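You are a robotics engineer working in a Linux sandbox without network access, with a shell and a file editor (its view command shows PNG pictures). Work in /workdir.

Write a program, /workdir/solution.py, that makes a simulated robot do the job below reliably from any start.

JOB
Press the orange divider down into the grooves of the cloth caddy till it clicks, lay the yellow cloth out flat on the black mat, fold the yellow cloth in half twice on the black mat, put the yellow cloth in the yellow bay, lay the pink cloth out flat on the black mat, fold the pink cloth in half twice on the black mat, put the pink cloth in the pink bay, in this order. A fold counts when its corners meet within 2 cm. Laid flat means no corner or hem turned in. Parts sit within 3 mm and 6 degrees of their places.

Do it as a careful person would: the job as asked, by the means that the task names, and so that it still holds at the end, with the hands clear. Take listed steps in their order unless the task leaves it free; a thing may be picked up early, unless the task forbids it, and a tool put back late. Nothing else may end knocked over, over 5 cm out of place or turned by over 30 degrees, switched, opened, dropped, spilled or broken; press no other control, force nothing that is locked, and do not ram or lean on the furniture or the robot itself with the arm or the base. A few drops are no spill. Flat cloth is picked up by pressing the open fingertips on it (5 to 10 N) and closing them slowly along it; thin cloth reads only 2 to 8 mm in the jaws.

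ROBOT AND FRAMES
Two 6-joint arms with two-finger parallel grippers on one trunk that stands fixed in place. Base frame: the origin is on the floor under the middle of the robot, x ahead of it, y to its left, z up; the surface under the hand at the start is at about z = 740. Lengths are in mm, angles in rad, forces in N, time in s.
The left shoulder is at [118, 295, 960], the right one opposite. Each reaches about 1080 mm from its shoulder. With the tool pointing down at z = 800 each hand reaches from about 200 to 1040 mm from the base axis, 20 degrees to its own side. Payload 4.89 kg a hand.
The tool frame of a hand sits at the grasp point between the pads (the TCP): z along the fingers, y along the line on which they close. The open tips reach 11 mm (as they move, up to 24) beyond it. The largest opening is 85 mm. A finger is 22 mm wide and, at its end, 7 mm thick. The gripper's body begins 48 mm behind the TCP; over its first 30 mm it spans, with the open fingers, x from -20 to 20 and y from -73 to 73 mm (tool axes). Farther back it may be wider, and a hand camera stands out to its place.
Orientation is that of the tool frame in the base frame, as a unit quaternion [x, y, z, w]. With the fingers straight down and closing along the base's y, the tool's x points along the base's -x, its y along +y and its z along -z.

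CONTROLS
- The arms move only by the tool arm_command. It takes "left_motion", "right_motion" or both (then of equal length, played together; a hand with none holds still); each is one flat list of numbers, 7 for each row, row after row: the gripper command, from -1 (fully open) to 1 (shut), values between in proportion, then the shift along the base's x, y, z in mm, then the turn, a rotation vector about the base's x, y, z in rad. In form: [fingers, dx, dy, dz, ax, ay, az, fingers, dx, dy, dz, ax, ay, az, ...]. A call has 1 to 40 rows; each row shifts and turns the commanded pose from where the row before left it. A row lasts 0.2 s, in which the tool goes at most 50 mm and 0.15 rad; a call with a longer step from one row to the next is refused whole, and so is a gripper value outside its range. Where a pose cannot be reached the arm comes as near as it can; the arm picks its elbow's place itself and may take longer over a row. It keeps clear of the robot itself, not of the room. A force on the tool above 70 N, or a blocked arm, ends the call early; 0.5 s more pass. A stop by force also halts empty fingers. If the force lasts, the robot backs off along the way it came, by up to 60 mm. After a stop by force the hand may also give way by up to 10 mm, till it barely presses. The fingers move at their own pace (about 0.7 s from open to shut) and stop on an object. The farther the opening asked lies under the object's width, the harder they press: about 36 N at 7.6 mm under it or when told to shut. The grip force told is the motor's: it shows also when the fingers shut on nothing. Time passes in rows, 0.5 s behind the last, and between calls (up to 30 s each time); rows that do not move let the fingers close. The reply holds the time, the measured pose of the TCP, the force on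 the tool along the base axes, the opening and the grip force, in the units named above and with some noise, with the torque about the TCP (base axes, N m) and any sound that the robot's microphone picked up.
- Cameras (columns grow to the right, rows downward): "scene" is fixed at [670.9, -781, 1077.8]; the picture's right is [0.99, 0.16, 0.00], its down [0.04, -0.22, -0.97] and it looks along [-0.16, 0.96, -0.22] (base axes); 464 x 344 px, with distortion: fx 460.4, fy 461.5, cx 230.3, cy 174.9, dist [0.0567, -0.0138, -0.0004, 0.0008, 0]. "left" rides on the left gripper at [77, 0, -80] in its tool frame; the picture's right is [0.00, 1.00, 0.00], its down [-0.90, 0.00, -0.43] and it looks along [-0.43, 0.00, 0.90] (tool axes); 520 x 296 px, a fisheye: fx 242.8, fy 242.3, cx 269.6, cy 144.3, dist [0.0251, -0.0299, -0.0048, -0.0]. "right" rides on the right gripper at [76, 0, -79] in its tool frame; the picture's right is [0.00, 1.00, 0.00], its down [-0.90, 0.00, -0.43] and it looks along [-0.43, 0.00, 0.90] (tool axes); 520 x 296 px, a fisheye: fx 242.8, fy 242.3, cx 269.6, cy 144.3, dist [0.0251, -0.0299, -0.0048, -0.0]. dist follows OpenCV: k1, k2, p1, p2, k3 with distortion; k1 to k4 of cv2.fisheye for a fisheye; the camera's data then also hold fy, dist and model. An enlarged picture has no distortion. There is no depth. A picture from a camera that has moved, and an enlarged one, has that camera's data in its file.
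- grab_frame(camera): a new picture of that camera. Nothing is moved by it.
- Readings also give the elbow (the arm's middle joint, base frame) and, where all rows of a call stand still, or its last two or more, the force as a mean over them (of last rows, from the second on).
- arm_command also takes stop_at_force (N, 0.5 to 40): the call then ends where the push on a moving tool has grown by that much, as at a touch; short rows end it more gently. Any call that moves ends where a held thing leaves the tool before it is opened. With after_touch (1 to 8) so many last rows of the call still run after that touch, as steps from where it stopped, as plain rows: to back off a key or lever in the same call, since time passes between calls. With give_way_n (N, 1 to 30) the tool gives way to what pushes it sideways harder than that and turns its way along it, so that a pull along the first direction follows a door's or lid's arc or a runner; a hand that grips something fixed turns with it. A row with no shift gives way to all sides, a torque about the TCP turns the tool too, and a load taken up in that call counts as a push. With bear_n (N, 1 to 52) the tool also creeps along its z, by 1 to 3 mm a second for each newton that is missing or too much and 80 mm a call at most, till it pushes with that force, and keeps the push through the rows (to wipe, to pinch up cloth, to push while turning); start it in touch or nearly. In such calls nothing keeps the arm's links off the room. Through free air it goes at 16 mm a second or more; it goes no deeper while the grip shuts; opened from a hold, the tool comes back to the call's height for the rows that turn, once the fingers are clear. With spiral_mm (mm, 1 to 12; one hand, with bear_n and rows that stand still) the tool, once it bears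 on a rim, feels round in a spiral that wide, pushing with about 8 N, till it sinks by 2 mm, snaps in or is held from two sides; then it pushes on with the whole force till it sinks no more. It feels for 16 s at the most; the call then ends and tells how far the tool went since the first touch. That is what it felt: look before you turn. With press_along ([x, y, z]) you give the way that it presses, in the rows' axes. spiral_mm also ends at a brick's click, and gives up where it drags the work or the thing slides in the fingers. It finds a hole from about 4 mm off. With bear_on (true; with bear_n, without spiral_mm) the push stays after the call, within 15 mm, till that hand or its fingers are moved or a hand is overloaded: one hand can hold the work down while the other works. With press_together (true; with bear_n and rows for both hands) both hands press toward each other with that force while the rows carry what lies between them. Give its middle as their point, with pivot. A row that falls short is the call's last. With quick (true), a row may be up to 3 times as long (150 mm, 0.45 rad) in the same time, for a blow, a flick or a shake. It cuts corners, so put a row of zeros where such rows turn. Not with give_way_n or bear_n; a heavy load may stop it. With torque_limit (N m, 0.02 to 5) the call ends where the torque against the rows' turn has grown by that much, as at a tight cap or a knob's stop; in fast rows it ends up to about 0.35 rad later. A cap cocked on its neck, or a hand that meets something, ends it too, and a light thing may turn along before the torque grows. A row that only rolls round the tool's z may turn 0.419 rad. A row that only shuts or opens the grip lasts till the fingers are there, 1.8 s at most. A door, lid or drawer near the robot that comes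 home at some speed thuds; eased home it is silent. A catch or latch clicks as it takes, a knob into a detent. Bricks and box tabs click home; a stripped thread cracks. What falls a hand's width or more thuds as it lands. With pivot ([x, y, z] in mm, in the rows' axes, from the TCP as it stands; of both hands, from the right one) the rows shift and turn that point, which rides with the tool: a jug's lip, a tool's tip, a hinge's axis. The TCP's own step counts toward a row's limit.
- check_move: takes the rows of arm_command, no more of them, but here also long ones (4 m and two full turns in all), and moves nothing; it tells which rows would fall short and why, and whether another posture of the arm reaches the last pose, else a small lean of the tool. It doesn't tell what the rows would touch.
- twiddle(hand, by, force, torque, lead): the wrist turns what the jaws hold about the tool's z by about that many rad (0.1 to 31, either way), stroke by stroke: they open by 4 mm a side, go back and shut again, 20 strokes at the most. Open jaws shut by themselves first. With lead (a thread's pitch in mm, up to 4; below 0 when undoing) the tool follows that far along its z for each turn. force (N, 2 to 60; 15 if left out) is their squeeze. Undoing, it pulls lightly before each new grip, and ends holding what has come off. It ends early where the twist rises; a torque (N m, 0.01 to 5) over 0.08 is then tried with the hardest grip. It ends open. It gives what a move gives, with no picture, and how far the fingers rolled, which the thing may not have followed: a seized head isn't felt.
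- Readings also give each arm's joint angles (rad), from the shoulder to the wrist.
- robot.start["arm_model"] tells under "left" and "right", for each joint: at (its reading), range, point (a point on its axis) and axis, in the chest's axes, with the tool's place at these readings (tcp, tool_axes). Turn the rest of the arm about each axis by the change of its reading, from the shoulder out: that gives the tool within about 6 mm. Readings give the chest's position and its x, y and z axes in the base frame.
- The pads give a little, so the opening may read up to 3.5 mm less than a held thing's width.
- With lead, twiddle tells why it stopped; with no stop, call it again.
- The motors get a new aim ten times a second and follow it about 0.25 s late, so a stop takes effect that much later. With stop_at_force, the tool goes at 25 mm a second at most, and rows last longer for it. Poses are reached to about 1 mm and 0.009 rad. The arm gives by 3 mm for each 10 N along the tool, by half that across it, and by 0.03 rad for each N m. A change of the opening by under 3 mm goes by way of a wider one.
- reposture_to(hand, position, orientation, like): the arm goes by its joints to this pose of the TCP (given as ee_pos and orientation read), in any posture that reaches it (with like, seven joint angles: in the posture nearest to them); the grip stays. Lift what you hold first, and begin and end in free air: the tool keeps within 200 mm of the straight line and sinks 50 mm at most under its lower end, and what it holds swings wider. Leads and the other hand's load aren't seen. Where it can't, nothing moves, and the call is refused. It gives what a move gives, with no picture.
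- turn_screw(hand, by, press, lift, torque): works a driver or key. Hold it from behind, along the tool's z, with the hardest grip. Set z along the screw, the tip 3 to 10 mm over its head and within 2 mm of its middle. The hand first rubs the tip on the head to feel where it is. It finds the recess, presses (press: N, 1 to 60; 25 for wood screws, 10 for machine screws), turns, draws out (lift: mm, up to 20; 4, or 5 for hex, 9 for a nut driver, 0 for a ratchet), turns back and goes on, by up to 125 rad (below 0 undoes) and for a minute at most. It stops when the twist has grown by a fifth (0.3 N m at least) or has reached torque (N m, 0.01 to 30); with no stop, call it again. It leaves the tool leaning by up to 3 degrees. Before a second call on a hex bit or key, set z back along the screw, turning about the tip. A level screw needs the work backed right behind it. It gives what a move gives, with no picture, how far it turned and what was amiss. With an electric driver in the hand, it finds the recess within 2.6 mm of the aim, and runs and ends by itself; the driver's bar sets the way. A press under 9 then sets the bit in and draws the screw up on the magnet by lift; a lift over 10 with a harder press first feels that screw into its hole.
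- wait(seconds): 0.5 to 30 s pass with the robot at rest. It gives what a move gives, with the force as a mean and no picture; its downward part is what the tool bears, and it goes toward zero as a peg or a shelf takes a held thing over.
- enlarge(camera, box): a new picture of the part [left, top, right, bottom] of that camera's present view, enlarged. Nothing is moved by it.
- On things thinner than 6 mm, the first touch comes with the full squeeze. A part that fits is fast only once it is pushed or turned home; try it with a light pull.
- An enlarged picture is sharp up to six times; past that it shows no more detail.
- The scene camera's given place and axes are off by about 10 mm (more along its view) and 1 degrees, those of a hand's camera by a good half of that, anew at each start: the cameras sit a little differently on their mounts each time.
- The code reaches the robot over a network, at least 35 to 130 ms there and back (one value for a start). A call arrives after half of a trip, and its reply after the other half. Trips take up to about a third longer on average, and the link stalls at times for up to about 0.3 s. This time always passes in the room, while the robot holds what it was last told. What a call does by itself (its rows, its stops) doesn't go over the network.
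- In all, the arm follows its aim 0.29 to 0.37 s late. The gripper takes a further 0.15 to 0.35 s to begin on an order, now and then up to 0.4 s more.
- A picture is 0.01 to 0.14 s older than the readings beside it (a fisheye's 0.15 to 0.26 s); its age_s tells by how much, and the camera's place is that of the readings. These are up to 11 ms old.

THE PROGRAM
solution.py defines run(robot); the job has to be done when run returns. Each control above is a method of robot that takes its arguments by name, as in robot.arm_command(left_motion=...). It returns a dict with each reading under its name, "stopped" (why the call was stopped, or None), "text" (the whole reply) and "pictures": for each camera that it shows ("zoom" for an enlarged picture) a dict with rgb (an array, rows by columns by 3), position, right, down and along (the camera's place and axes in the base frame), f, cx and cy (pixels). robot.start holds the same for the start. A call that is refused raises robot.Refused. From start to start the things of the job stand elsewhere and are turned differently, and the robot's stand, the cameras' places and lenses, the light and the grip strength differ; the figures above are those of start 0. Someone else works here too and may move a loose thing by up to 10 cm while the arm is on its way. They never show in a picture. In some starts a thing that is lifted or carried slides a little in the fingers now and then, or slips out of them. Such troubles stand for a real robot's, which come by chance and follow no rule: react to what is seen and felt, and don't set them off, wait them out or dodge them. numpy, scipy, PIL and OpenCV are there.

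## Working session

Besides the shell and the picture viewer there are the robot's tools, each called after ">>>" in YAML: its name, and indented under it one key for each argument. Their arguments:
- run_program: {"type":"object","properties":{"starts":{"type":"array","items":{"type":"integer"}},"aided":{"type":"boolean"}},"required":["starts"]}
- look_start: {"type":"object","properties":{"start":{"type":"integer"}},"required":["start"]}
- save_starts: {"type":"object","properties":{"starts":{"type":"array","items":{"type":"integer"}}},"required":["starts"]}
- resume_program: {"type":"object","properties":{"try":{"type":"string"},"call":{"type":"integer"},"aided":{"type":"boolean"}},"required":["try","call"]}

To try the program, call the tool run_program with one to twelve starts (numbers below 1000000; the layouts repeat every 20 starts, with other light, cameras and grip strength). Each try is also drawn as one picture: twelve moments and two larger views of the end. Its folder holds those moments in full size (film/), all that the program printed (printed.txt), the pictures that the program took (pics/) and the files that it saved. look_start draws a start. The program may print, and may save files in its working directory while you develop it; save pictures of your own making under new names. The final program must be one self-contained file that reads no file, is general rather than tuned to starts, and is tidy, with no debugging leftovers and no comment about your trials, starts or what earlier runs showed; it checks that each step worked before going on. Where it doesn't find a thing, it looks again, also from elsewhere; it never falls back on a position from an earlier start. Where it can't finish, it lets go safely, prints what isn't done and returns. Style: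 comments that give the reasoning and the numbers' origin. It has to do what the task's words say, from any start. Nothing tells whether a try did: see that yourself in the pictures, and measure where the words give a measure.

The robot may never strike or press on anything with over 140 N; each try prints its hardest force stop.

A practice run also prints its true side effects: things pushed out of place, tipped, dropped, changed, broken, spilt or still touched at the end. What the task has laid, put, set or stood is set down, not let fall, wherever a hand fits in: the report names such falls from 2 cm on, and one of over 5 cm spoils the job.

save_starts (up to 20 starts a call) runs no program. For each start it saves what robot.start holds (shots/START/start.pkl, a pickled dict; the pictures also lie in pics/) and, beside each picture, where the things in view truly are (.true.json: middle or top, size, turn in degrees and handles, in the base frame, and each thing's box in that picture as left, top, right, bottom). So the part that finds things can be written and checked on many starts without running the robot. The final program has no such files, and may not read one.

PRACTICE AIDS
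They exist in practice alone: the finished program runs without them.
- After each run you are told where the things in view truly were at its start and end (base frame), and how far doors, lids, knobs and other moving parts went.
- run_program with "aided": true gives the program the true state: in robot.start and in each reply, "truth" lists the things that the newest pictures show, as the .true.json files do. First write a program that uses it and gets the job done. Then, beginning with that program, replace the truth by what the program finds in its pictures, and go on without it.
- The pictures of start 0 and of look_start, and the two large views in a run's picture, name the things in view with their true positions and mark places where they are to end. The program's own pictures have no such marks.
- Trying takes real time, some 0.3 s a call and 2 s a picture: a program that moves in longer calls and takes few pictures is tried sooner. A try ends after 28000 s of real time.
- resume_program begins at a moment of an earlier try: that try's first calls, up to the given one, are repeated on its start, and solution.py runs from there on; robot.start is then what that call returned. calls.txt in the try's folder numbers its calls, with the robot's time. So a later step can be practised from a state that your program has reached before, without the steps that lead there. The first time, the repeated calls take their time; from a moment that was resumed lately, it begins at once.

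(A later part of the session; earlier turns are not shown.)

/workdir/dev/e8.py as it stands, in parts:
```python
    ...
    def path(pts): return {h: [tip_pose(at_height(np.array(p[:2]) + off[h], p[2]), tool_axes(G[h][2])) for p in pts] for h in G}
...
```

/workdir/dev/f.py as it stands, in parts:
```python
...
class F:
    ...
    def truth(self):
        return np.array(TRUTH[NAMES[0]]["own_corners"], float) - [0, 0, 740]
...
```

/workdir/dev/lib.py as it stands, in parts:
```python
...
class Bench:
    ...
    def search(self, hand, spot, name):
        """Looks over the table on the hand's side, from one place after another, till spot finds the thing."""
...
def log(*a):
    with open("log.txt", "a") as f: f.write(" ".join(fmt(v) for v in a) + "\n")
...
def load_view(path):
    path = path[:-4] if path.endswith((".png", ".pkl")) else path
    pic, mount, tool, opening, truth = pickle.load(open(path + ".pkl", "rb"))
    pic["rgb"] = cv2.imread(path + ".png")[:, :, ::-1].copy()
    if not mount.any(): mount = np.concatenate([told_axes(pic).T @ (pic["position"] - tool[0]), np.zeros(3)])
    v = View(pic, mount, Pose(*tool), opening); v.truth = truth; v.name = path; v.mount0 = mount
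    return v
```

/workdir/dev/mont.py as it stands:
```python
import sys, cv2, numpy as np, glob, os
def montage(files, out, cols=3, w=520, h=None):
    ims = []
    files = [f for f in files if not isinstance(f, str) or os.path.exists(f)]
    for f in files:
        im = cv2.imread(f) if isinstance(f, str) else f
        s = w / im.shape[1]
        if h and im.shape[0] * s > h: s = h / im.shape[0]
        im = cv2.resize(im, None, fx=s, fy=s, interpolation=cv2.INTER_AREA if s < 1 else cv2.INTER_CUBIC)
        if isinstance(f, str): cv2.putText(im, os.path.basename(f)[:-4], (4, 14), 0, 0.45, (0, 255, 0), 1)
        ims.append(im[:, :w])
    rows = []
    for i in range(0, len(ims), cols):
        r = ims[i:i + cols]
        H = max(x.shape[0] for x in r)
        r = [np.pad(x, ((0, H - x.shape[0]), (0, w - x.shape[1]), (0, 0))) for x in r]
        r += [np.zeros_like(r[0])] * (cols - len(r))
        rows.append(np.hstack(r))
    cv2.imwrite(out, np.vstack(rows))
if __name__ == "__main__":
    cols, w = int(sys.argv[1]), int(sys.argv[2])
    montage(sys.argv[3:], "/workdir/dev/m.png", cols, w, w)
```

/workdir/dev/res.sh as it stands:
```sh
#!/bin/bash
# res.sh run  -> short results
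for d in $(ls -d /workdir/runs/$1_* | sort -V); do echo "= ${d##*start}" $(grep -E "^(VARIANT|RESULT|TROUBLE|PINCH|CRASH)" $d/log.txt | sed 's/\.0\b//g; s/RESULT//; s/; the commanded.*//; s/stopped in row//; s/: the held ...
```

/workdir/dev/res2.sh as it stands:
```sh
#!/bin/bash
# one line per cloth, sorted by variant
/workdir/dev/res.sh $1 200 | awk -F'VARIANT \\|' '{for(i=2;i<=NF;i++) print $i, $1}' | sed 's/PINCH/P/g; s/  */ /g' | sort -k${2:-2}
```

>>> run_program:
  starts: [40,41,42,43,44,45,46,47,48,49,50,51]
  aided: true

```text
start 40: the program ran to its end; ended at 408 s after 242 calls; force stops 0; side effects: none; picture: runs/020_start40/film.png
truly, at the start (base frame, mm): handled divider middle [620.0, -181.0, 788.0], turned 3.0 degrees; yellow cloth middle [630.0, 671.0, 755.0], its own corners [[554.0, 775.0, 747.0], [553.0, 568.0, 744.0], [705.0, 582.0, 741.0], [712.0, 776.0, 741.0]], 36% lying open; black mat top [730.0, 330.0, 740.0], turned 90.0 degrees; yellow bay top [828.0, 0.0, 744.0], turned 90.0 degrees; pink cloth middle [831.0, 671.0, 754.0], its own corners [[723.0, 769.0, 743.0], [744.0, 579.0, 741.0], [886.0, 574.0, 741.0], [900.0, 764.0, 741.0]], 37% lying open; pink bay top [632.0, 0.0, 744.0], turned 90.0 degrees; cloth caddy middle [730.0, 0.0, 760.0], turned -90.0 degrees; divider stand middle [620.0, -181.0, 751.0], turned 3.0 degrees
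truly, at the end (base frame, mm): handled divider middle [620.0, -181.0, 788.0], turned 3.0 degrees; yellow cloth middle [825.0, -15.0, 759.0], its own corners [[852.0, 77.0, 745.0], [887.0, 24.0, 750.0], [887.0, 14.0, 745.0], [889.0, 50.0, 745.0]], 24% lying open; black mat top [730.0, 330.0, 740.0], turned 90.0 degrees; yellow bay top [828.0, 0.0, 744.0], turned 90.0 degrees; pink cloth middle [628.0, -2.0, 750.0], its own corners [[685.0, 88.0, 745.0], [695.0, 75.0, 746.0], [700.0, 64.0, 745.0], [693.0, 72.0, 747.0]], 28% lying open; pink bay top [632.0, 0.0, 744.0], turned 90.0 degrees; cloth caddy middle [730.0, 0.0, 760.0], turned -90.0 degrees; silicone spacer middle [380.0, -305.0, 749.0], turned -90.0 degrees; divider stand middle [620.0, -181.0, 751.0], turned 3.0 degrees; silicone spacer middle [392.0, -355.0, 749.0], turned -90.0 degrees; carriage plate middle [540.0, -370.0, 762.0], turned -90.0 degrees; silicone spacer middle [380.0, -405.0, 749.0], turned -90.0 degrees; silicone spacer middle [392.0, -455.0, 749.0], turned -90.0 degrees; belt clamp middle [380.0, -530.0, 749.0], turned -96.0 degrees

start 41: the program ran to its end; ended at 403 s after 238 calls; force stops 0; side effects: none; picture: runs/020_start41/film.png
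truly, at the start (base frame, mm): handled divider middle [673.0, -190.0, 788.0], turned 20.0 degrees; yellow cloth middle [630.0, 671.0, 755.0], its own corners [[554.0, 775.0, 747.0], [554.0, 568.0, 744.0], [705.0, 582.0, 741.0], [712.0, 776.0, 741.0]], 36% lying open; black mat top [730.0, 330.0, 740.0], turned 90.0 degrees; yellow bay top [828.0, 0.0, 744.0], turned 90.0 degrees; pink cloth middle [831.0, 671.0, 754.0], its own corners [[723.0, 769.0, 743.0], [744.0, 578.0, 741.0], [887.0, 573.0, 741.0], [900.0, 764.0, 741.0]], 37% lying open; pink bay top [632.0, 0.0, 744.0], turned 90.0 degrees; cloth caddy middle [730.0, 0.0, 760.0], turned -90.0 degrees; divider stand middle [673.0, -190.0, 751.0], turned 20.0 degrees
truly, at the end (base frame, mm): handled divider middle [673.0, -190.0, 788.0], turned 20.0 degrees; yellow cloth middle [819.0, -18.0, 754.0], its own corners [[883.0, 66.0, 745.0], [872.0, 19.0, 747.0], [912.0, 7.0, 745.0], [883.0, 56.0, 746.0]], 29% lying open; black mat top [730.0, 330.0, 740.0], turned 90.0 degrees; yellow bay top [827.0, -11.0, 744.0], turned 90.0 degrees; pink cloth middle [631.0, -4.0, 748.0], its own corners [[694.0, 82.0, 745.0], [696.0, 75.0, 747.0], [701.0, 66.0, 747.0], [697.0, 70.0, 750.0]], 27% lying open; pink bay top [631.0, -10.0, 744.0], turned 90.0 degrees; cloth caddy middle [729.0, -11.0, 760.0], turned -90.0 degrees; silicone spacer middle [380.0, -305.0, 749.0], turned -90.0 degrees; silicone spacer middle [392.0, -355.0, 749.0], turned -90.0 degrees; divider stand middle [673.0, -190.0, 751.0], turned 20.0 degrees; carriage plate middle [540.0, -370.0, 762.0], turned -90.0 degrees; silicone spacer middle [380.0, -405.0, 749.0], turned -90.0 degrees; silicone spacer middle [392.0, -455.0, 749.0], turned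 -90.0 degrees; belt clamp middle [380.0, -530.0, 749.0], turned -96.0 degrees

start 42: the program ran to its end; ended at 385 s after 238 calls; force stops 0; side effects: none; picture: runs/020_start42/film.png
truly, at the start (base frame, mm): handled divider middle [620.0, -191.0, 788.0], turned 12.0 degrees; yellow cloth middle [630.0, 671.0, 755.0], its own corners [[554.0, 775.0, 747.0], [554.0, 568.0, 744.0], [705.0, 582.0, 741.0], [712.0, 776.0, 741.0]], 36% lying open; black mat top [730.0, 330.0, 740.0], turned 90.0 degrees; yellow bay top [828.0, 0.0, 744.0], turned 90.0 degrees; pink cloth middle [831.0, 671.0, 754.0], its own corners [[723.0, 769.0, 743.0], [744.0, 578.0, 741.0], [887.0, 573.0, 741.0], [900.0, 764.0, 741.0]], 37% lying open; pink bay top [632.0, 0.0, 744.0], turned 90.0 degrees; cloth caddy middle [730.0, 0.0, 760.0], turned -90.0 degrees; divider stand middle [620.0, -191.0, 751.0], turned 12.0 degrees
truly, at the end (base frame, mm): handled divider middle [620.0, -191.0, 788.0], turned 12.0 degrees; yellow cloth middle [818.0, -2.0, 751.0], its own corners [[878.0, 78.0, 745.0], [882.0, 69.0, 751.0], [889.0, 65.0, 745.0], [872.0, 81.0, 745.0]], 26% lying open; black mat top [730.0, 330.0, 740.0], turned 90.0 degrees; yellow bay top [826.0, -13.0, 744.0], turned 89.0 degrees; pink cloth middle [630.0, 0.0, 748.0], its own corners [[688.0, 83.0, 745.0], [694.0, 81.0, 745.0], [697.0, 72.0, 746.0], [694.0, 74.0, 748.0]], 28% lying open; pink bay top [630.0, -10.0, 744.0], turned 89.0 degrees; cloth caddy middle [728.0, -11.0, 760.0], turned -91.0 degrees; silicone spacer middle [380.0, -305.0, 749.0], turned -90.0 degrees; silicone spacer middle [392.0, -355.0, 749.0], turned -90.0 degrees; divider stand middle [620.0, -191.0,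 751.0], turned 12.0 degrees; carriage plate middle [540.0, -370.0, 762.0], turned -90.0 degrees; silicone spacer middle [380.0, -405.0, 749.0], turned -90.0 degrees; silicone spacer middle [392.0, -455.0, 749.0], turned -90.0 degrees; belt clamp middle [380.0, -530.0, 749.0], turned -96.0 degrees

start 43: the program ran to its end; ended at 194 s after 124 calls; force stops 0; side effects: none; picture: runs/020_start43/film.png
truly, at the start (base frame, mm): handled divider middle [780.0, -194.0, 788.0], turned 11.0 degrees; yellow cloth middle [630.0, 671.0, 755.0], its own corners [[554.0, 775.0, 747.0], [554.0, 568.0, 744.0], [705.0, 582.0, 741.0], [712.0, 776.0, 741.0]], 36% lying open; black mat top [730.0, 330.0, 740.0], turned 90.0 degrees; yellow bay top [828.0, 0.0, 744.0], turned 90.0 degrees; pink cloth middle [831.0, 671.0, 754.0], its own corners [[723.0, 769.0, 743.0], [744.0, 578.0, 741.0], [887.0, 573.0, 741.0], [900.0, 764.0, 741.0]], 37% lying open; pink bay top [632.0, 0.0, 744.0], turned 90.0 degrees; cloth caddy middle [730.0, 0.0, 760.0], turned -90.0 degrees; divider stand middle [780.0, -194.0, 751.0], turned 11.0 degrees
truly, at the end (base frame, mm): handled divider middle [780.0, -194.0, 788.0], turned 11.0 degrees; yellow cloth middle [696.0, 167.0, 754.0], its own corners [[782.0, 152.0, 741.0], [799.0, 144.0, 741.0], [799.0, 166.0, 741.0], [756.0, 241.0, 741.0]], 25% lying open; black mat top [730.0, 330.0, 740.0], turned 90.0 degrees; yellow bay top [826.0, -14.0, 744.0], turned 88.0 degrees; pink cloth middle [833.0, 666.0, 754.0], its own corners [[723.0, 771.0, 743.0], [767.0, 544.0, 741.0], [890.0, 573.0, 741.0], [900.0, 764.0, 741.0]], 39% lying open; pink bay top [630.0, -8.0, 744.0], turned 88.0 degrees; silicone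 spacer middle [380.0, -305.0, 749.0], turned -90.0 degrees; silicone spacer middle [392.0, -355.0, 749.0], turned -90.0 degrees; carriage plate middle [540.0, -370.0, 762.0], turned -90.0 degrees; silicone spacer middle [380.0, -405.0, 749.0], turned -90.0 degrees; cloth caddy middle [728.0, -11.0, 760.0], turned -92.0 degrees; silicone spacer middle [392.0, -455.0, 749.0], turned -90.0 degrees; belt clamp middle [380.0, -530.0, 749.0], turned -96.0 degrees; divider stand middle [780.0, -194.0, 751.0], turned 11.0 degrees

start 44: the program ran to its end; ended at 392 s after 231 calls; force stops 0; side effects: none; picture: runs/020_start44/film.png
truly, at the start (base frame, mm): handled divider middle [726.0, -195.0, 788.0], turned -13.0 degrees; yellow cloth middle [630.0, 671.0, 755.0], its own corners [[554.0, 775.0, 747.0], [554.0, 568.0, 744.0], [705.0, 582.0, 741.0], [712.0, 776.0, 741.0]], 36% lying open; black mat top [730.0, 330.0, 740.0], turned 90.0 degrees; yellow bay top [828.0, 0.0, 744.0], turned 90.0 degrees; pink cloth middle [831.0, 671.0, 754.0], its own corners [[723.0, 769.0, 743.0], [744.0, 578.0, 741.0], [887.0, 573.0, 741.0], [900.0, 764.0, 741.0]], 37% lying open; pink bay top [632.0, 0.0, 744.0], turned 90.0 degrees; cloth caddy middle [730.0, 0.0, 760.0], turned -90.0 degrees; divider stand middle [726.0, -195.0, 751.0], turned -13.0 degrees
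truly, at the end (base frame, mm): handled divider middle [726.0, -195.0, 788.0], turned -13.0 degrees; yellow cloth middle [823.0, -4.0, 748.0], its own corners [[879.0, 81.0, 745.0], [893.0, 74.0, 745.0], [896.0, 66.0, 746.0], [876.0, 74.0, 750.0]], 27% lying open; black mat top [730.0, 330.0, 740.0], turned 90.0 degrees; yellow bay top [827.0, -12.0, 744.0], turned 89.0 degrees; pink cloth middle [648.0, -33.0, 761.0], its own corners [[666.0, 23.0, 745.0], [707.0, 7.0, 745.0], [733.0, -1.0, 745.0], [725.0, 17.0, 749.0]], 21% lying open; pink bay top [631.0, -11.0, 744.0], turned 89.0 degrees; cloth caddy middle [729.0, -11.0, 760.0], turned -91.0 degrees; silicone spacer middle [380.0, -305.0, 749.0], turned -90.0 degrees; silicone spacer middle [392.0, -355.0, 749.0], turned -90.0 degrees; divider stand middle [726.0, -195.0, 751.0], turned -13.0 degrees; carriage plate middle [540.0, -370.0, 762.0], turned -90.0 degrees; silicone spacer middle [380.0, -405.0, 749.0], turned -90.0 degrees; silicone spacer middle [392.0, -455.0, 749.0], turned -90.0 degrees; belt clamp middle [380.0, -530.0, 749.0], turned -96.0 degrees

start 45: the program ran to its end; ended at 385 s after 231 calls; force stops 0; side effects: none; picture: runs/020_start45/film.png
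truly, at the start (base frame, mm): handled divider middle [632.0, -184.0, 788.0], turned 22.0 degrees; yellow cloth middle [630.0, 671.0, 755.0], its own corners [[554.0, 775.0, 747.0], [554.0, 568.0, 744.0], [705.0, 582.0, 741.0], [712.0, 776.0, 741.0]], 36% lying open; black mat top [730.0, 330.0, 740.0], turned 90.0 degrees; yellow bay top [828.0, 0.0, 744.0], turned 90.0 degrees; pink cloth middle [831.0, 671.0, 754.0], its own corners [[723.0, 769.0, 743.0], [744.0, 578.0, 741.0], [887.0, 573.0, 741.0], [900.0, 764.0, 741.0]], 37% lying open; pink bay top [632.0, 0.0, 744.0], turned 90.0 degrees; cloth caddy middle [730.0, 0.0, 760.0], turned -90.0 degrees; divider stand middle [632.0, -184.0, 751.0], turned 22.0 degrees
truly, at the end (base frame, mm): handled divider middle [632.0, -184.0, 788.0], turned 22.0 degrees; yellow cloth middle [819.0, 0.0, 750.0], its own corners [[877.0, 80.0, 745.0], [896.0, 67.0, 761.0], [903.0, 50.0, 751.0], [860.0, 72.0, 756.0]], 28% lying open; black mat top [730.0, 330.0, 740.0], turned 90.0 degrees; yellow bay top [827.0, -13.0, 744.0], turned 89.0 degrees; pink cloth middle [635.0, -5.0, 749.0], its own corners [[702.0, 80.0, 745.0], [708.0, 69.0, 746.0], [711.0, 57.0, 747.0], [706.0, 61.0, 750.0]], 28% lying open; pink bay top [631.0, -10.0, 744.0], turned 89.0 degrees; cloth caddy middle [729.0, -11.0, 760.0], turned -91.0 degrees; silicone spacer middle [380.0, -305.0, 749.0], turned -90.0 degrees; silicone spacer middle [392.0, -355.0, 749.0], turned -90.0 degrees; divider stand middle [632.0, -184.0, 751.0], turned 22.0 degrees; carriage plate middle [540.0, -370.0, 762.0], turned -90.0 degrees; carriage rest middle [540.0, -370.0, 747.0], turned -90.0 degrees; silicone spacer middle [380.0, -405.0, 749.0], turned -90.0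 degrees; silicone spacer middle [392.0, -455.0, 749.0], turned -90.0 degrees; belt clamp middle [380.0, -530.0, 749.0], turned -96.0 degrees

start 46: the program ran to its end; ended at 389 s after 231 calls; force stops 0; side effects: none; picture: runs/020_start46/film.png
truly, at the start (base frame, mm): handled divider middle [607.0, -171.0, 788.0], turned -6.0 degrees; yellow cloth middle [630.0, 671.0, 755.0], its own corners [[554.0, 775.0, 747.0], [553.0, 568.0, 744.0], [705.0, 582.0, 741.0], [712.0, 776.0, 741.0]], 36% lying open; black mat top [730.0, 330.0, 740.0], turned 90.0 degrees; yellow bay top [828.0, 0.0, 744.0], turned 90.0 degrees; pink cloth middle [831.0, 671.0, 754.0], its own corners [[723.0, 769.0, 743.0], [744.0, 579.0, 741.0], [886.0, 574.0, 741.0], [900.0, 764.0, 741.0]], 37% lying open; pink bay top [632.0, 0.0, 744.0], turned 90.0 degrees; cloth caddy middle [730.0, 0.0, 760.0], turned -90.0 degrees; divider stand middle [607.0, -171.0, 751.0], turned -6.0 degrees
truly, at the end (base frame, mm): handled divider middle [607.0, -171.0, 788.0], turned -6.0 degrees; yellow cloth middle [826.0, -11.0, 753.0], its own corners [[864.0, 79.0, 745.0], [864.0, 23.0, 745.0], [897.0, 16.0, 745.0], [871.0, 77.0, 751.0]], 27% lying open; black mat top [730.0, 330.0, 740.0], turned 90.0 degrees; yellow bay top [824.0, -14.0, 744.0], turned 89.0 degrees; pink cloth middle [630.0, -3.0, 750.0], its own corners [[690.0, 82.0, 745.0], [698.0, 72.0, 745.0], [701.0, 64.0, 747.0], [695.0, 71.0, 749.0]], 27% lying open; pink bay top [628.0, -12.0, 744.0], turned 89.0 degrees; cloth caddy middle [726.0, -13.0, 760.0], turned -91.0 degrees; silicone spacer middle [380.0, -305.0, 749.0], turned -90.0 degrees; divider stand middle [607.0, -171.0, 751.0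], turned -6.0 degrees; silicone spacer middle [392.0, -355.0, 749.0], turned -90.0 degrees; carriage plate middle [540.0, -370.0, 762.0], turned -90.0 degrees; silicone spacer middle [380.0, -405.0, 749.0], turned -90.0 degrees; silicone spacer middle [392.0, -455.0, 749.0], turned -90.0 degrees; belt clamp middle [380.0, -530.0, 749.0], turned -96.0 degrees

start 47: the program ran to its end; ended at 425 s after 238 calls; force stops 0; side effects: none; picture: runs/020_start47/film.png
truly, at the start (base frame, mm): handled divider middle [612.0, -170.0, 788.0], turned 1.0 degrees; yellow cloth middle [630.0, 671.0, 755.0], its own corners [[554.0, 775.0, 747.0], [554.0, 568.0, 744.0], [705.0, 582.0, 741.0], [712.0, 776.0, 741.0]], 36% lying open; black mat top [730.0, 330.0, 740.0], turned 90.0 degrees; yellow bay top [828.0, 0.0, 744.0], turned 90.0 degrees; pink cloth middle [831.0, 671.0, 754.0], its own corners [[723.0, 769.0, 743.0], [744.0, 578.0, 741.0], [887.0, 573.0, 741.0], [900.0, 764.0, 741.0]], 37% lying open; pink bay top [632.0, 0.0, 744.0], turned 90.0 degrees; cloth caddy middle [730.0, 0.0, 760.0], turned -90.0 degrees; divider stand middle [612.0, -170.0, 751.0], turned 1.0 degrees
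truly, at the end (base frame, mm): handled divider middle [612.0, -170.0, 788.0], turned 1.0 degrees; yellow cloth middle [817.0, -11.0, 749.0], its own corners [[885.0, 66.0, 745.0], [889.0, 50.0, 748.0], [897.0, 57.0, 745.0], [878.0, 67.0, 745.0]], 27% lying open; black mat top [730.0, 330.0, 740.0], turned 90.0 degrees; yellow bay top [826.0, -25.0, 744.0], turned 88.0 degrees; pink cloth middle [622.0, -3.0, 748.0], its own corners [[686.0, 73.0, 745.0], [687.0, 71.0, 746.0], [691.0, 69.0, 747.0], [686.0, 73.0, 746.0]], 26% lying open; pink bay top [630.0, -20.0, 744.0], turned 88.0 degrees; cloth caddy middle [728.0, -23.0, 760.0], turned -92.0 degrees; silicone spacer middle [380.0, -305.0, 749.0], turned -90.0 degrees; divider stand middle [612.0, -170.0, 751.0], turned 1.0 degrees; silicone spacer middle [392.0, -355.0, 749.0], turned -90.0 degrees; carriage plate middle [540.0, -370.0, 762.0], turned -90.0 degrees; carriage rest middle [540.0, -370.0, 747.0], turned -90.0 degrees; silicone spacer middle [380.0, -405.0, 749.0], turned -90.0 degrees; silicone spacer middle [392.0, -455.0, 749.0], turned -90.0 degrees; belt clamp middle [380.0, -530.0, 749.0], turned -96.0 degrees

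start 48: the program ran to its end; ended at 393 s after 231 calls; force stops 0; side effects: none; picture: runs/020_start48/film.png
truly, at the start (base frame, mm): handled divider middle [648.0, -204.0, 788.0], turned -6.0 degrees; yellow cloth middle [630.0, 671.0, 755.0], its own corners [[554.0, 775.0, 747.0], [554.0, 568.0, 744.0], [705.0, 582.0, 741.0], [712.0, 776.0, 741.0]], 36% lying open; black mat top [730.0, 330.0, 740.0], turned 90.0 degrees; yellow bay top [828.0, 0.0, 744.0], turned 90.0 degrees; pink cloth middle [831.0, 671.0, 754.0], its own corners [[723.0, 769.0, 743.0], [744.0, 578.0, 741.0], [887.0, 573.0, 741.0], [900.0, 764.0, 741.0]], 37% lying open; pink bay top [632.0, 0.0, 744.0], turned 90.0 degrees; cloth caddy middle [730.0, 0.0, 760.0], turned -90.0 degrees; divider stand middle [648.0, -204.0, 751.0], turned -6.0 degrees
truly, at the end (base frame, mm): handled divider middle [648.0, -204.0, 788.0], turned -6.0 degrees; yellow cloth middle [811.0, 0.0, 750.0], its own corners [[888.0, 60.0, 745.0], [892.0, 47.0, 745.0], [897.0, 58.0, 745.0], [882.0, 78.0, 748.0]], 27% lying open; black mat top [730.0, 330.0, 740.0], turned 90.0 degrees; yellow bay top [828.0, -12.0, 744.0], turned 90.0 degrees; pink cloth middle [635.0, -2.0, 751.0], its own corners [[678.0, 79.0, 745.0], [685.0, 68.0, 745.0], [701.0, 63.0, 747.0], [689.0, 80.0, 761.0]], 26% lying open; pink bay top [632.0, -11.0, 744.0], turned 90.0 degrees; cloth caddy middle [730.0, -12.0, 760.0], turned -90.0 degrees; silicone spacer middle [380.0, -305.0, 749.0], turned -90.0 degrees; silicone spacer middle [392.0, -355.0, 749.0], turned -90.0 degrees; divider stand middle [648.0, -204.0, 751.0], turned -6.0 degrees; carriage plate middle [540.0, -370.0, 762.0], turned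 -90.0 degrees; silicone spacer middle [380.0, -405.0, 749.0], turned -90.0 degrees; silicone spacer middle [392.0, -455.0, 749.0], turned -90.0 degrees; belt clamp middle [380.0, -530.0, 749.0], turned -96.0 degrees

start 49: the program ran to its end; ended at 384 s after 224 calls; force stops 0; side effects: none; picture: runs/020_start49/film.png
truly, at the start (base frame, mm): handled divider middle [644.0, -168.0, 788.0], turned -18.0 degrees; yellow cloth middle [630.0, 671.0, 755.0], its own corners [[554.0, 775.0, 747.0], [554.0, 568.0, 744.0], [705.0, 582.0, 741.0], [712.0, 776.0, 741.0]], 36% lying open; black mat top [730.0, 330.0, 740.0], turned 90.0 degrees; yellow bay top [828.0, 0.0, 744.0], turned 90.0 degrees; pink cloth middle [831.0, 671.0, 754.0], its own corners [[723.0, 769.0, 743.0], [744.0, 578.0, 741.0], [887.0, 573.0, 741.0], [900.0, 764.0, 741.0]], 37% lying open; pink bay top [632.0, 0.0, 744.0], turned 90.0 degrees; cloth caddy middle [730.0, 0.0, 760.0], turned -90.0 degrees; divider stand middle [644.0, -168.0, 751.0], turned -18.0 degrees
truly, at the end (base frame, mm): handled divider middle [644.0, -168.0, 788.0], turned -18.0 degrees; yellow cloth middle [812.0, 0.0, 750.0], its own corners [[881.0, 73.0, 745.0], [893.0, 57.0, 745.0], [894.0, 64.0, 747.0], [870.0, 81.0, 747.0]], 27% lying open; black mat top [730.0, 330.0, 740.0], turned 90.0 degrees; yellow bay top [827.0, -13.0, 744.0], turned 89.0 degrees; pink cloth middle [649.0, -34.0, 756.0], its own corners [[663.0, 22.0, 745.0], [702.0, 11.0, 745.0], [727.0, 6.0, 745.0], [725.0, 25.0, 751.0]], 22% lying open; pink bay top [631.0, -9.0, 744.0], turned 89.0 degrees; cloth caddy middle [729.0, -11.0, 760.0], turned -91.0 degrees; silicone spacer middle [380.0, -305.0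, 749.0], turned -90.0 degrees; divider stand middle [644.0, -168.0, 751.0], turned -18.0 degrees; silicone spacer middle [392.0, -355.0, 749.0], turned -90.0 degrees; carriage plate middle [540.0, -370.0, 762.0], turned -90.0 degrees; silicone spacer middle [380.0, -405.0, 749.0], turned -90.0 degrees; silicone spacer middle [392.0, -455.0, 749.0], turned -90.0 degrees; belt clamp middle [380.0, -530.0, 749.0], turned -96.0 degrees

start 50: the program ran to its end; ended at 375 s after 231 calls; force stops 0; side effects: none; picture: runs/020_start50/film.png
truly, at the start (base frame, mm): handled divider middle [707.0, -206.0, 788.0], turned -4.0 degrees; yellow cloth middle [630.0, 671.0, 755.0], its own corners [[554.0, 775.0, 747.0], [554.0, 568.0, 744.0], [705.0, 582.0, 741.0], [712.0, 776.0, 741.0]], 36% lying open; black mat top [730.0, 330.0, 740.0], turned 90.0 degrees; yellow bay top [828.0, 0.0, 744.0], turned 90.0 degrees; pink cloth middle [831.0, 671.0, 754.0], its own corners [[723.0, 769.0, 743.0], [744.0, 578.0, 741.0], [887.0, 573.0, 741.0], [900.0, 764.0, 741.0]], 37% lying open; pink bay top [632.0, 0.0, 744.0], turned 90.0 degrees; cloth caddy middle [730.0, 0.0, 760.0], turned -90.0 degrees; divider stand middle [707.0, -206.0, 751.0], turned -4.0 degrees; silicone spacer middle [380.0, -305.0, 749.0], turned -90.0 degrees; carriage plate middle [540.0, -370.0, 762.0], turned -90.0 degrees
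truly, at the end (base frame, mm): handled divider middle [707.0, -206.0, 788.0], turned -4.0 degrees; yellow cloth middle [813.0, -7.0, 752.0], its own corners [[872.0, 77.0, 745.0], [870.0, 53.0, 748.0], [887.0, 67.0, 745.0], [868.0, 79.0, 748.0]], 27% lying open; black mat top [730.0, 330.0, 740.0], turned 90.0 degrees; yellow bay top [827.0, -14.0, 744.0], turned 89.0 degrees; pink cloth middle [634.0, -4.0, 749.0], its own corners [[702.0, 80.0, 745.0], [707.0, 70.0, 746.0], [709.0, 59.0, 747.0], [707.0, 63.0, 749.0]], 28% lying open; pink bay top [631.0, -10.0, 744.0], turned 89.0 degrees; cloth caddy middle [729.0, -12.0, 760.0], turned -91.0 degrees; silicone spacer middle [380.0, -305.0, 749.0], turned -90.0 degrees; silicone spacer middle [392.0, -355.0, 749.0], turned -90.0 degrees; carriage plate middle [540.0, -370.0, 762.0], turned -90.0 degrees; divider stand middle [707.0, -206.0, 751.0], turned -4.0 degrees; silicone spacer middle [380.0, -405.0, 749.0], turned -90.0 degrees; silicone spacer middle [392.0, -455.0, 749.0], turned -90.0 degrees; belt clamp middle [380.0, -530.0, 749.0], turned -96.0 degrees

start 51: the program ran to its end; ended at 396 s after 231 calls; force stops 0; side effects: none; picture: runs/020_start51/film.png
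truly, at the start (base frame, mm): handled divider middle [750.0, -177.0, 788.0], turned -26.0 degrees; yellow cloth middle [630.0, 671.0, 755.0], its own corners [[554.0, 775.0, 747.0], [554.0, 568.0, 744.0], [705.0, 582.0, 741.0], [712.0, 776.0, 741.0]], 36% lying open; black mat top [730.0, 330.0, 740.0], turned 90.0 degrees; yellow bay top [828.0, 0.0, 744.0], turned 90.0 degrees; pink cloth middle [831.0, 671.0, 754.0], its own corners [[723.0, 769.0, 743.0], [744.0, 578.0, 741.0], [887.0, 573.0, 741.0], [900.0, 764.0, 741.0]], 37% lying open; pink bay top [632.0, 0.0, 744.0], turned 90.0 degrees; cloth caddy middle [730.0, 0.0, 760.0], turned -90.0 degrees; divider stand middle [750.0, -177.0, 751.0], turned -26.0 degrees
truly, at the end (base frame, mm): handled divider middle [750.0, -177.0, 788.0], turned -26.0 degrees; yellow cloth middle [822.0, -29.0, 754.0], its own corners [[859.0, 72.0, 745.0], [903.0, 5.0, 748.0], [912.0, -22.0, 745.0], [890.0, 58.0, 745.0]], 28% lying open; black mat top [730.0, 330.0, 740.0], turned 90.0 degrees; yellow bay top [828.0, -22.0, 744.0], turned 90.0 degrees; pink cloth middle [634.0, -14.0, 752.0], its own corners [[674.0, 74.0, 745.0], [706.0, 13.0, 745.0], [730.0, -5.0, 745.0], [686.0, 74.0, 750.0]], 28% lying open; pink bay top [632.0, -20.0, 744.0], turned 90.0 degrees; cloth caddy middle [730.0, -21.0, 760.0], turned -90.0 degrees; silicone spacer middle [380.0, -305.0, 749.0], turned -90.0 degrees; silicone spacer middle [392.0, -355.0, 749.0], turned -90.0 degrees; carriage plate middle [540.0, -370.0, 762.0], turned -90.0 degrees; divider stand middle [750.0, -177.0, 751.0], turned -26.0 degrees; silicone spacer middle [380.0, -405.0, 749.0], turned -90.0 degrees; silicone spacer middle [392.0, -455.0, 749.0],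 turned -90.0 degrees; belt clamp middle [380.0, -530.0, 749.0], turned -96.0 degrees
```

```bash
cd /workdir/dev; ./res2.sh 020 | sed 's/hang \[[^]]*\] //'; grep -h hang ../runs/020_start4[01]/log.txt; grep -h -E "TRUE|^RESULT f1" ../runs/020_start4[2]/log.txt | grep -B1 "RESULT f1" | cut -c1-150
```

```text
 p A0 B0 C1 P 2.9 2.9 f1 [-2,8] [0,1] 13 P 4.2 3.6 z [32,30,30,39] f2 [[-9,18],[-5,9],[-7,8]] 20 16 P 10.1 4.4 z [67,36,41,83] bay [[-56,79],[-24,18],[-44,79]] 96 48 = 51 
 p A0 B1 C1 P 2.7 2.9 f1 [-3,6] [1,1] 13 P 3.3 3.4 z [35,33,32,39] f2 [[-15,18],[-5,5],[-3,2]] 23 18 P 5.6 6.2 z [67,69,68,81] bay [[-5,4],[-4,2],[-5,4]] 6 20 = 47 
 y A0 B2 C0 P 2 2.4 f1 [-10,10] [-7,8] 17 P 2.2 3.2 z [33,2,8,40] f2 [[-64,85],[-8,24],[-52,61]] 106 34 P 2.5 3.8 z [65,28,33,71] bay [[-53,93],[-9,26],[-22,80]] 107 45 = 51 
 y A0 B3 C0 P 2.6 2.5 f1 [-8,10] [-4,6] 15 P 4.1 4.8 z [36,30,32,45] f2 [[-10,17],[0,-10],[-12,9]] 28 26 P 4.7 3.7 z [66,67,67,88] bay [[-12,9],[-8,-7],[-19,10]] 21 29 = 47 
 y A2 B0 C1 P 3 3.3 f1 [-8,7] [-4,4] 13 P 4.4 4.7 z [30,26,29,40] f2 [[-8,16],[1,-2],[-10,11]] 20 26 P 5.3 7.6 z [66,63,71,92] bay [[-13,9],[-1,-7],[-24,17]] 33 44 = 49 
 y A2 B1 C1 P 2.8 2.6 f1 [-9,9] [-6,3] 13 P 3.6 3.3 z [30,12,15,36] f2 [[-30,51],[4,9],[-38,42]] 59 29 P 2.4 3.7 z [61,35,42,94] bay [[-32,64],[-33,8],[-26,61]] 71 40 = 46 
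 p A2 B2 C2 P 2.9 2.3 f1 [-1,10] [0,3] 13 P 3.4 3.6 z [31,28,29,36] f2 [[-16,23],[-4,7],[-6,5]] 28 18 P 0 4.1 z [23,26,34,39] bay [[-64,16],[-25,5],[-2,19]] 65 51 = 49 
 p A2 B3 C2 P 2.8 2.7 f1 [-3,8] [-1,2] 13 P 2.9 4.9 z [32,29,29,39] f2 [[-10,16],[-4,6],[-5,5]] 18 15 P 3.3 3.8 z [57,54,55,62] bay [[-11,18],[-3,8],[-6,7]] 21 27 = 46 
 p A3 B0 C2 P 2.4 2.5 f1 [-1,10] [-1,2] 13 P 3.4 3.6 z [36,31,30,39] f2 [[-8,18],[-4,4],[-6,5]] 19 20 P 3.3 3.9 z [56,52,56,62] bay [[-9,23],[-3,12],[-5,4]] 24 24 = 45 
 p A3 B0 C2 P 2.9 3.2 f1 [-3,7] [-1,2] 13 P 3.6 4.7 z [29,27,28,37] f2 [[-7,15],[-3,6],[-5,6]] 16 18 P 4.6 3.2 z [55,52,56,83] bay [[-23,16],[-16,5],[-12,17]] 28 29 = 48 
 y A3 B1 C1 P 2.5 2.5 f1 [-10,5] [-7,4] 13 P 3.7 3.1 z [39,42,37,53] f2 [[-14,6],[-19,-5],[-11,8]] 19 26 P 4.1 4 z [66,81,78,95] bay [[-14,10],[-17,-15],[-19,11]] 26 41 = 50 
 y A3 B1 C1 P 2.7 3.2 f1 [-9,7] [-4,1] 12 P 4 4.7 z [34,31,31,43] f2 [[-17,20],[-8,12],[-4,2]] 26 20 P 9.8 3.9 z [67,66,66,89] bay [[-11,13],[-7,4],[-17,16]] 23 34 = 42 
 y A3 B1 C1 P 2.8 2.8 f1 [-9,7] [-5,3] 13 P 3.1 4.3 z [29,25,31,52] f2 [[-17,23],[-2,10],[-13,4]] 28 27 P 3.3 3.9 z [67,62,69,88] bay [[-16,16],[-2,8],[-20,8]] 22 34 = 44 
 p A3 B1 C2 P 2.4 2.1 f1 [-3,8] [-2,1] 13 P 4.9 5.3 z [30,26,27,37] f2 [[-13,20],[-6,9],[-3,4]] 23 16 P 4.9 4.1 z [63,64,63,73] bay [[-7,16],[-5,9],[-4,4]] 17 19 = 41 
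 y A3 B2 C1 P 1.9 2.6 f1 [-10,6] [-7,7] 13 P 1.2 2.4 z [3,1,1,7] f2 [[-17,-14],[0,-22],[-43,75]] 106 35 CRASH ValueError('zero-size array to reduction operation minimum which has no identity') = 43 
 y A3 B2 C1 P 2.4 2.4 f1 [-10,6] [-7,5] 13 P 4.8 4.8 z [32,27,28,36] f2 [[-13,28],[-3,8],[-4,0]] 30 20 P 7.9 4.5 z [64,64,64,122] bay [[-26,31],[-7,18],[-43,22]] 48 44 = 45 
 y A3 B2 C1 P 3 3 f1 [-10,6] [-7,4] 12 P 2.8 2.4 z [28,26,30,35] f2 [[-9,8],[-4,-7],[-3,5]] 15 27 P 4.4 5.6 z [68,71,71,87] bay [[-8,2],[-5,-11],[-15,21]] 33 33 = 48 
 y A3 B3 C1 P 2.9 2.7 f1 [-8,7] [-6,2] 13 P 4.5 4.1 z [30,28,28,36] f2 [[-7,18],[-1,6],[-4,1]] 19 18 P 10.7 4.4 z [65,48,51,82] bay [[-28,59],[-40,13],[-28,49]] 65 40 = 41 
 p A3 B3 C2 P 2.5 2 f1 [-1,9] [-2,1] 14 P 4.7 3.5 z [31,28,28,37] f2 [[-7,17],[-2,6],[-4,6]] 18 16 P 2.9 3.7 z [57,53,56,62] bay [[-7,21],[-2,11],[-2,4]] 22 27 = 50 
 p A3 B3 C2 P 2.6 2.7 f1 [-2,8] [-2,3] 13 P 3.8 4.9 z [33,26,28,39] f2 [[-13,20],[-2,3],[-9,8]] 23 24 P 0 3.6 z [23,25,33,37] bay [[-67,24],[-26,8],[-8,18]] 71 59 = 44 
 p A3 B3 C2 P 2.8 2.6 f1 [-3,5] [-2,2] 14 P 3.6 3.5 z [33,31,32,41] f2 [[-11,13],[-5,5],[-4,3]] 17 17 P 4.3 3.9 z [64,63,64,73] bay [[-9,11],[-3,9],[-3,2]] 14 19 = 42 
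 p A5 B1 C0 P 3.6 2.7 f1 [-4,8] [-3,4] 13 P 4.3 3.3 z [32,25,27,35] f2 [[-17,23],[-6,9],[-5,8]] 28 30 P 4.8 4.4 z [66,61,62,72] bay [[-15,24],[-5,11],[-7,8]] 28 24 = 40 
 y A5 B3 C2 P 2.7 2.7 f1 [-9,8] [-6,4] 16 P 3.7 4.4 z [28,26,28,39] f2 [[-12,20],[-9,4],[-10,3]] 23 21 P 3.6 3.6 z [54,37,41,59] bay [[-36,63],[0,10],[1,36]] 72 64 = 40 
    #8 [12s real 13] L n=15 p=[706.0, 326.5, 764.0] F=[0.0, -0.9, -0.3] w=0.0 g=27.2 STOP stopped in row 9 (left hand): the force on the tool changed by as much as was asked; the commanded pose now lies on the row's line 
RESULT hang [28, 32, 23, 23]
RESULT hang [28, 34, 21, 23]
    #8 [12s real 16] L n=15 p=[701.7, 320.6, 764.0] F=[-0.8, 0.5, 2.5] w=0.0 g=23.6 STOP stopped in row 10 (left hand): the force on the tool changed by as much as was asked; the commanded pose now lies on the row's lin 
RESULT hang [28, 31, 24, 25]
RESULT hang [29, 36, 21, 24]
      TRUE yellow cloth [[546, 299, 745], [555, 292, 741], [854, 290, 741], [850, 291, 743]] top 752 open 0.53 {'centre': [704.0, 221.0, 742.0]}
RESULT f1 [-9, 7] [-4, 1] 12
--
      TRUE pink cloth [[543, 292, 744], [546, 287, 741], [847, 296, 741], [845, 298, 743]] top 754 open 0.52 {'centre': [701.0, 222.0, 742.0]}
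RESULT f1 [-3, 5] [-2, 2] 14
```

```bash
cd /workdir/dev; cat > hang.py <<'EOF'
import sys,glob,re,ast,numpy as np
for d in sorted(glob.glob(f'/workdir/runs/{sys.argv[1]}_*')):
    last=None; out=[]
    for l in open(d+'/log.txt'):
        if 'TRUE' in l and 'cloth [[' in l: last=np.array(ast.literal_eval(re.search(r'\[\[.*?\]\]',l).group()))
        if l.startswith('VARIANT'): out.append([d[-2:]+l[9:].strip()])
        if l.startswith('RESULT'):
            k=l.split()[1]
            if k in('hang','f1'): out[-1].append(k[0]+str((last[0]-last[1]).tolist())+str((last[3]-last[2]).tolist()))
            else: out[-1].append(k[0]+str((last-last[2])[[0,1,3],:3 if k=='z' else 2].tolist())[1:-1])
    for o in out:
        if o[0][2]==sys.argv[2]: print(' '.join(x.replace(' ','') for x in o))
EOF
python3 hang.py 020 p; python3 hang.py 020 y | head -7; python3 pick.py 020 4 400 "41 42 45" "RESULT f1:-1:0" "RESULT f2:-1:0" "RESULT f1:-1:1" "RESULT f2:-1:1" 2>&1 | tail -3; cat pick.py
```

```text
40pA5B1C0 h[-2,32,-6][0,5,2] f[-4,8,2][-3,4,1] z[-27,22,5],[-14,10,-2],[4,9,8] f[-17,23],[-6,9],[-5,8] z[-8,26,4],[-5,13,-1],[9,11,10] b[-15,24],[-5,11],[-7,8]
41pA3B1C2 h[0,42,-7][0,5,3] f[-3,8,2][-2,1,1] z[-20,18,3],[-13,7,-1],[5,8,10] f[-13,20],[-6,9],[-3,4] z[-11,21,0],[-5,14,1],[13,7,10] b[-7,16],[-5,9],[-4,4]
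42pA3B3C2 h[3,29,-5][0,10,1] f[-3,5,3][-2,2,2] z[-22,13,1],[-16,8,-1],[7,3,9] f[-11,13],[-5,5],[-4,3] z[-15,19,0],[-12,11,-1],[5,5,9] b[-9,11],[-3,9],[-3,2]
44pA3B3C2 h[0,34,-7][1,6,2] f[-2,8,3][-2,3,1] z[-21,23,5],[-12,10,-2],[5,9,11] f[-13,20],[-2,3],[-9,8] z[-36,11,-10],[-15,7,-8],[-10,13,4] b[-67,24],[-26,8],[-8,18]
45pA3B0C2 h[1,42,-5][0,6,2] f[-1,10,3][-1,2,1] z[-29,17,6],[-14,8,1],[4,6,9] f[-8,18],[-4,4],[-6,5] z[-6,27,0],[-4,12,-4],[8,6,6] b[-9,23],[-3,12],[-5,4]
46pA2B3C2 h[0,42,-7][0,6,2] f[-3,8,4][-1,2,1] z[-20,17,3],[-13,9,0],[11,8,10] f[-10,16],[-4,6],[-5,5] z[-11,23,2],[-6,11,-1],[7,7,7] b[-11,18],[-3,8],[-6,7]
47pA0B1C1 h[0,38,-8][0,6,2] f[-3,6,2][1,1,2] z[-19,19,3],[0,10,1],[3,2,7] f[-15,18],[-5,5],[-3,2] z[-5,17,-1],[-1,12,1],[7,13,13] b[-5,4],[-4,2],[-5,4]
48pA3B0C2 h[1,36,-7][1,5,2] f[-3,7,2][-1,2,1] z[-23,17,1],[-14,7,-1],[2,4,9] f[-7,15],[-3,6],[-5,6] z[-8,19,-1],[-3,10,-4],[6,17,27] b[-23,16],[-16,5],[-12,17]
49pA2B2C2 h[-1,41,-4][1,6,2] f[-1,10,2][0,3,2] z[-24,18,2],[-16,8,-1],[4,6,7] f[-16,23],[-4,7],[-6,5] z[-44,12,-11],[-20,10,-8],[-14,17,5] b[-64,16],[-25,5],[-2,19]
50pA3B3C2 h[1,42,-6][0,6,2] f[-1,9,3][-2,1,1] z[-22,18,3],[-14,10,0],[6,8,9] f[-7,17],[-2,6],[-4,6] z[-12,24,1],[-9,12,-3],[6,7,6] b[-7,21],[-2,11],[-2,4]
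51pA0B0C1 h[-7,23,-6][0,7,1] f[-2,8,2][0,1,2] z[-14,21,2],[-11,13,0],[7,9,9] f[-9,18],[-5,9],[-7,8] z[-38,79,26],[-28,18,-5],[-12,70,42] b[-56,79],[-24,18],[-44,79]
40yA5B3C2 h[-10,28,-4][-2,9,0] f[-9,8,3][-6,4,2] z[-13,22,0],[3,13,-2],[5,8,11] f[-12,20],[-9,4],[-10,3] z[-15,59,13],[-1,19,-4],[5,31,18] b[-36,63],[0,10],[1,36]
41yA3B3C1 h[-10,27,-3][-1,10,1] f[-8,7,3][-6,2,2] z[-19,18,2],[2,7,0],[5,2,8] f[-7,18],[-1,6],[-4,1] z[-20,54,14],[-5,20,-3],[-1,37,31] b[-28,59],[-40,13],[-28,49]
42yA3B1C1 h[-13,41,-3][1,7,0] f[-9,7,4][-4,1,2] z[-23,19,3],[-3,12,0],[10,6,12] f[-17,20],[-8,12],[-4,2] z[-18,20,1],[2,16,0],[-3,18,23] b[-11,13],[-7,4],[-17,16]
43yA3B2C1 h[-12,46,-4][-1,10,1] f[-10,6,3][-7,7,2] z[-19,-8,2],[-26,-6,0],[-32,28,6] f[-17,-14],[0,-22],[-43,75]
44yA3B1C1 h[-7,25,-4][-1,9,1] f[-9,7,3][-5,3,2] z[-23,10,-2],[-3,8,-6],[18,12,21] f[-17,23],[-2,10],[-13,4] z[-22,12,-2],[-11,6,-7],[8,11,19] b[-16,16],[-2,8],[-20,8]
45yA3B2C1 h[-10,28,-2][0,7,0] f[-10,6,4][-7,5,2] z[-20,22,4],[-1,14,-1],[7,5,8] f[-13,28],[-3,8],[-4,0] z[-16,38,0],[1,26,0],[42,27,58] b[-26,31],[-7,18],[-43,22]
46yA2B1C1 h[-6,26,-5][-2,9,1] f[-9,9,4][-6,3,2] z[-37,47,15],[-12,21,-3],[4,36,21] f[-30,51],[4,9],[-38,42] z[-24,65,19],[-9,20,-7],[17,66,52] b[-32,64],[-33,8],[-26,61]
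    L = open(d + '/log.txt').read().split('\n')
        ~~~~^^^^^^^^^^^^^^^^
FileNotFoundError: [Errno 2] No such file or directory: '/workdir/runs/020_start41 42 45/log.txt'
import sys, glob, re
from mont import montage
# pick.py run cols width starts pattern:offset:occurrence ...
run, cols, w = sys.argv[1], int(sys.argv[2]), int(sys.argv[3])
files = []
for s in sys.argv[4].split(','):
    d = f'/workdir/runs/{run}_start{s}'
    L = open(d + '/log.txt').read().split('\n')
    for spec in sys.argv[5:]:
        pat, off, occ = spec.split(':')
        hits = [i for i, l in enumerate(L) if re.match(pat, l)]
        if int(occ) >= len(hits): continue
        n = sum('view v/' in l for l in L[:hits[int(occ)]]) + int(off)
        files += glob.glob(f'{d}/v/{n:03d}_*.png')
montage(files, '/workdir/dev/m.png', cols, w, w)
```

```bash
cd /workdir/dev; cat e13.py; ls -d ../runs/018_*; python3 mont.py 4 390 ../runs/018_start103/v/01[89]_r.png ../runs/018_start103/v/02[01]_r.png  ../runs/018_start111/v/01[89]_r.png ../runs/018_start111/v/02[01]_r.png; python3 - <<'EOF'
import sys; sys.path.insert(0,'.')
from lib import *
v=load_view('../runs/018_start103/v/019_r')
print(v.truth['handled divider']); print(v.truth['divider stand']); print(v.truth['cloth caddy'])
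EOF
```

```text
def run(robot):
    robot = Spy(robot); NAMES[:] = ["handled divider"]
    b = Bench(robot); a = b.arms
    b.survey_mat()
    for o in (40, 0):
        a.go({"left": b.reach("left", [480, 480], 40, -1.57)}, opening=o)
        b.eyes.close_up("left", a.tip("left") + 30 * np.array([[1, 1, 0], [-1, -1, 0]]))
    b.survey_caddy()
    for o in (40, 0):
        a.go({"right": b.reach("right", [450, 0], 120, 1.57)}, opening=o)
        b.eyes.close_up("right", a.tip("right") + 30 * np.array([[1, 1, 0], [-1, -1, 0]]))
    t = TRUTH["handled divider"]; log(t)
    c = np.array(t["centre"]); yaw = math.radians(t["yaw"]) + math.pi / 2
    for dy, d, sl in ((0, 330, .23), (-1.57, 330, .23), (-.8, 300, .4), (-1.57, 200, .23)):
        b.face("right", c, yaw + dy, d, sl)
        b.eyes.close_up("right", at_height(square(c, 120, yaw + dy), 790))
../runs/018_start103
../runs/018_start111
{'name': 'handled divider', 'centre': [780.0, -194.0, 788.0], 'size': [188.0, 14.0, 89.0], 'yaw': 11.0, 'tilt': 0, 'foot_top_z': [744.0, 833.0]}
{'name': 'divider stand', 'centre': [780.0, -194.0, 751.0], 'size': [100.0, 50.0, 22.0], 'yaw': 11.0, 'tilt': 0, 'foot_top_z': [740.0, 762.0]}
{'name': 'cloth caddy', 'centre': [730.0, 0.0, 760.0], 'size': [198.0, 396.0, 40.0], 'yaw': -90.0, 'tilt': 0, 'foot_top_z': [740.0, 780.0]}
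```

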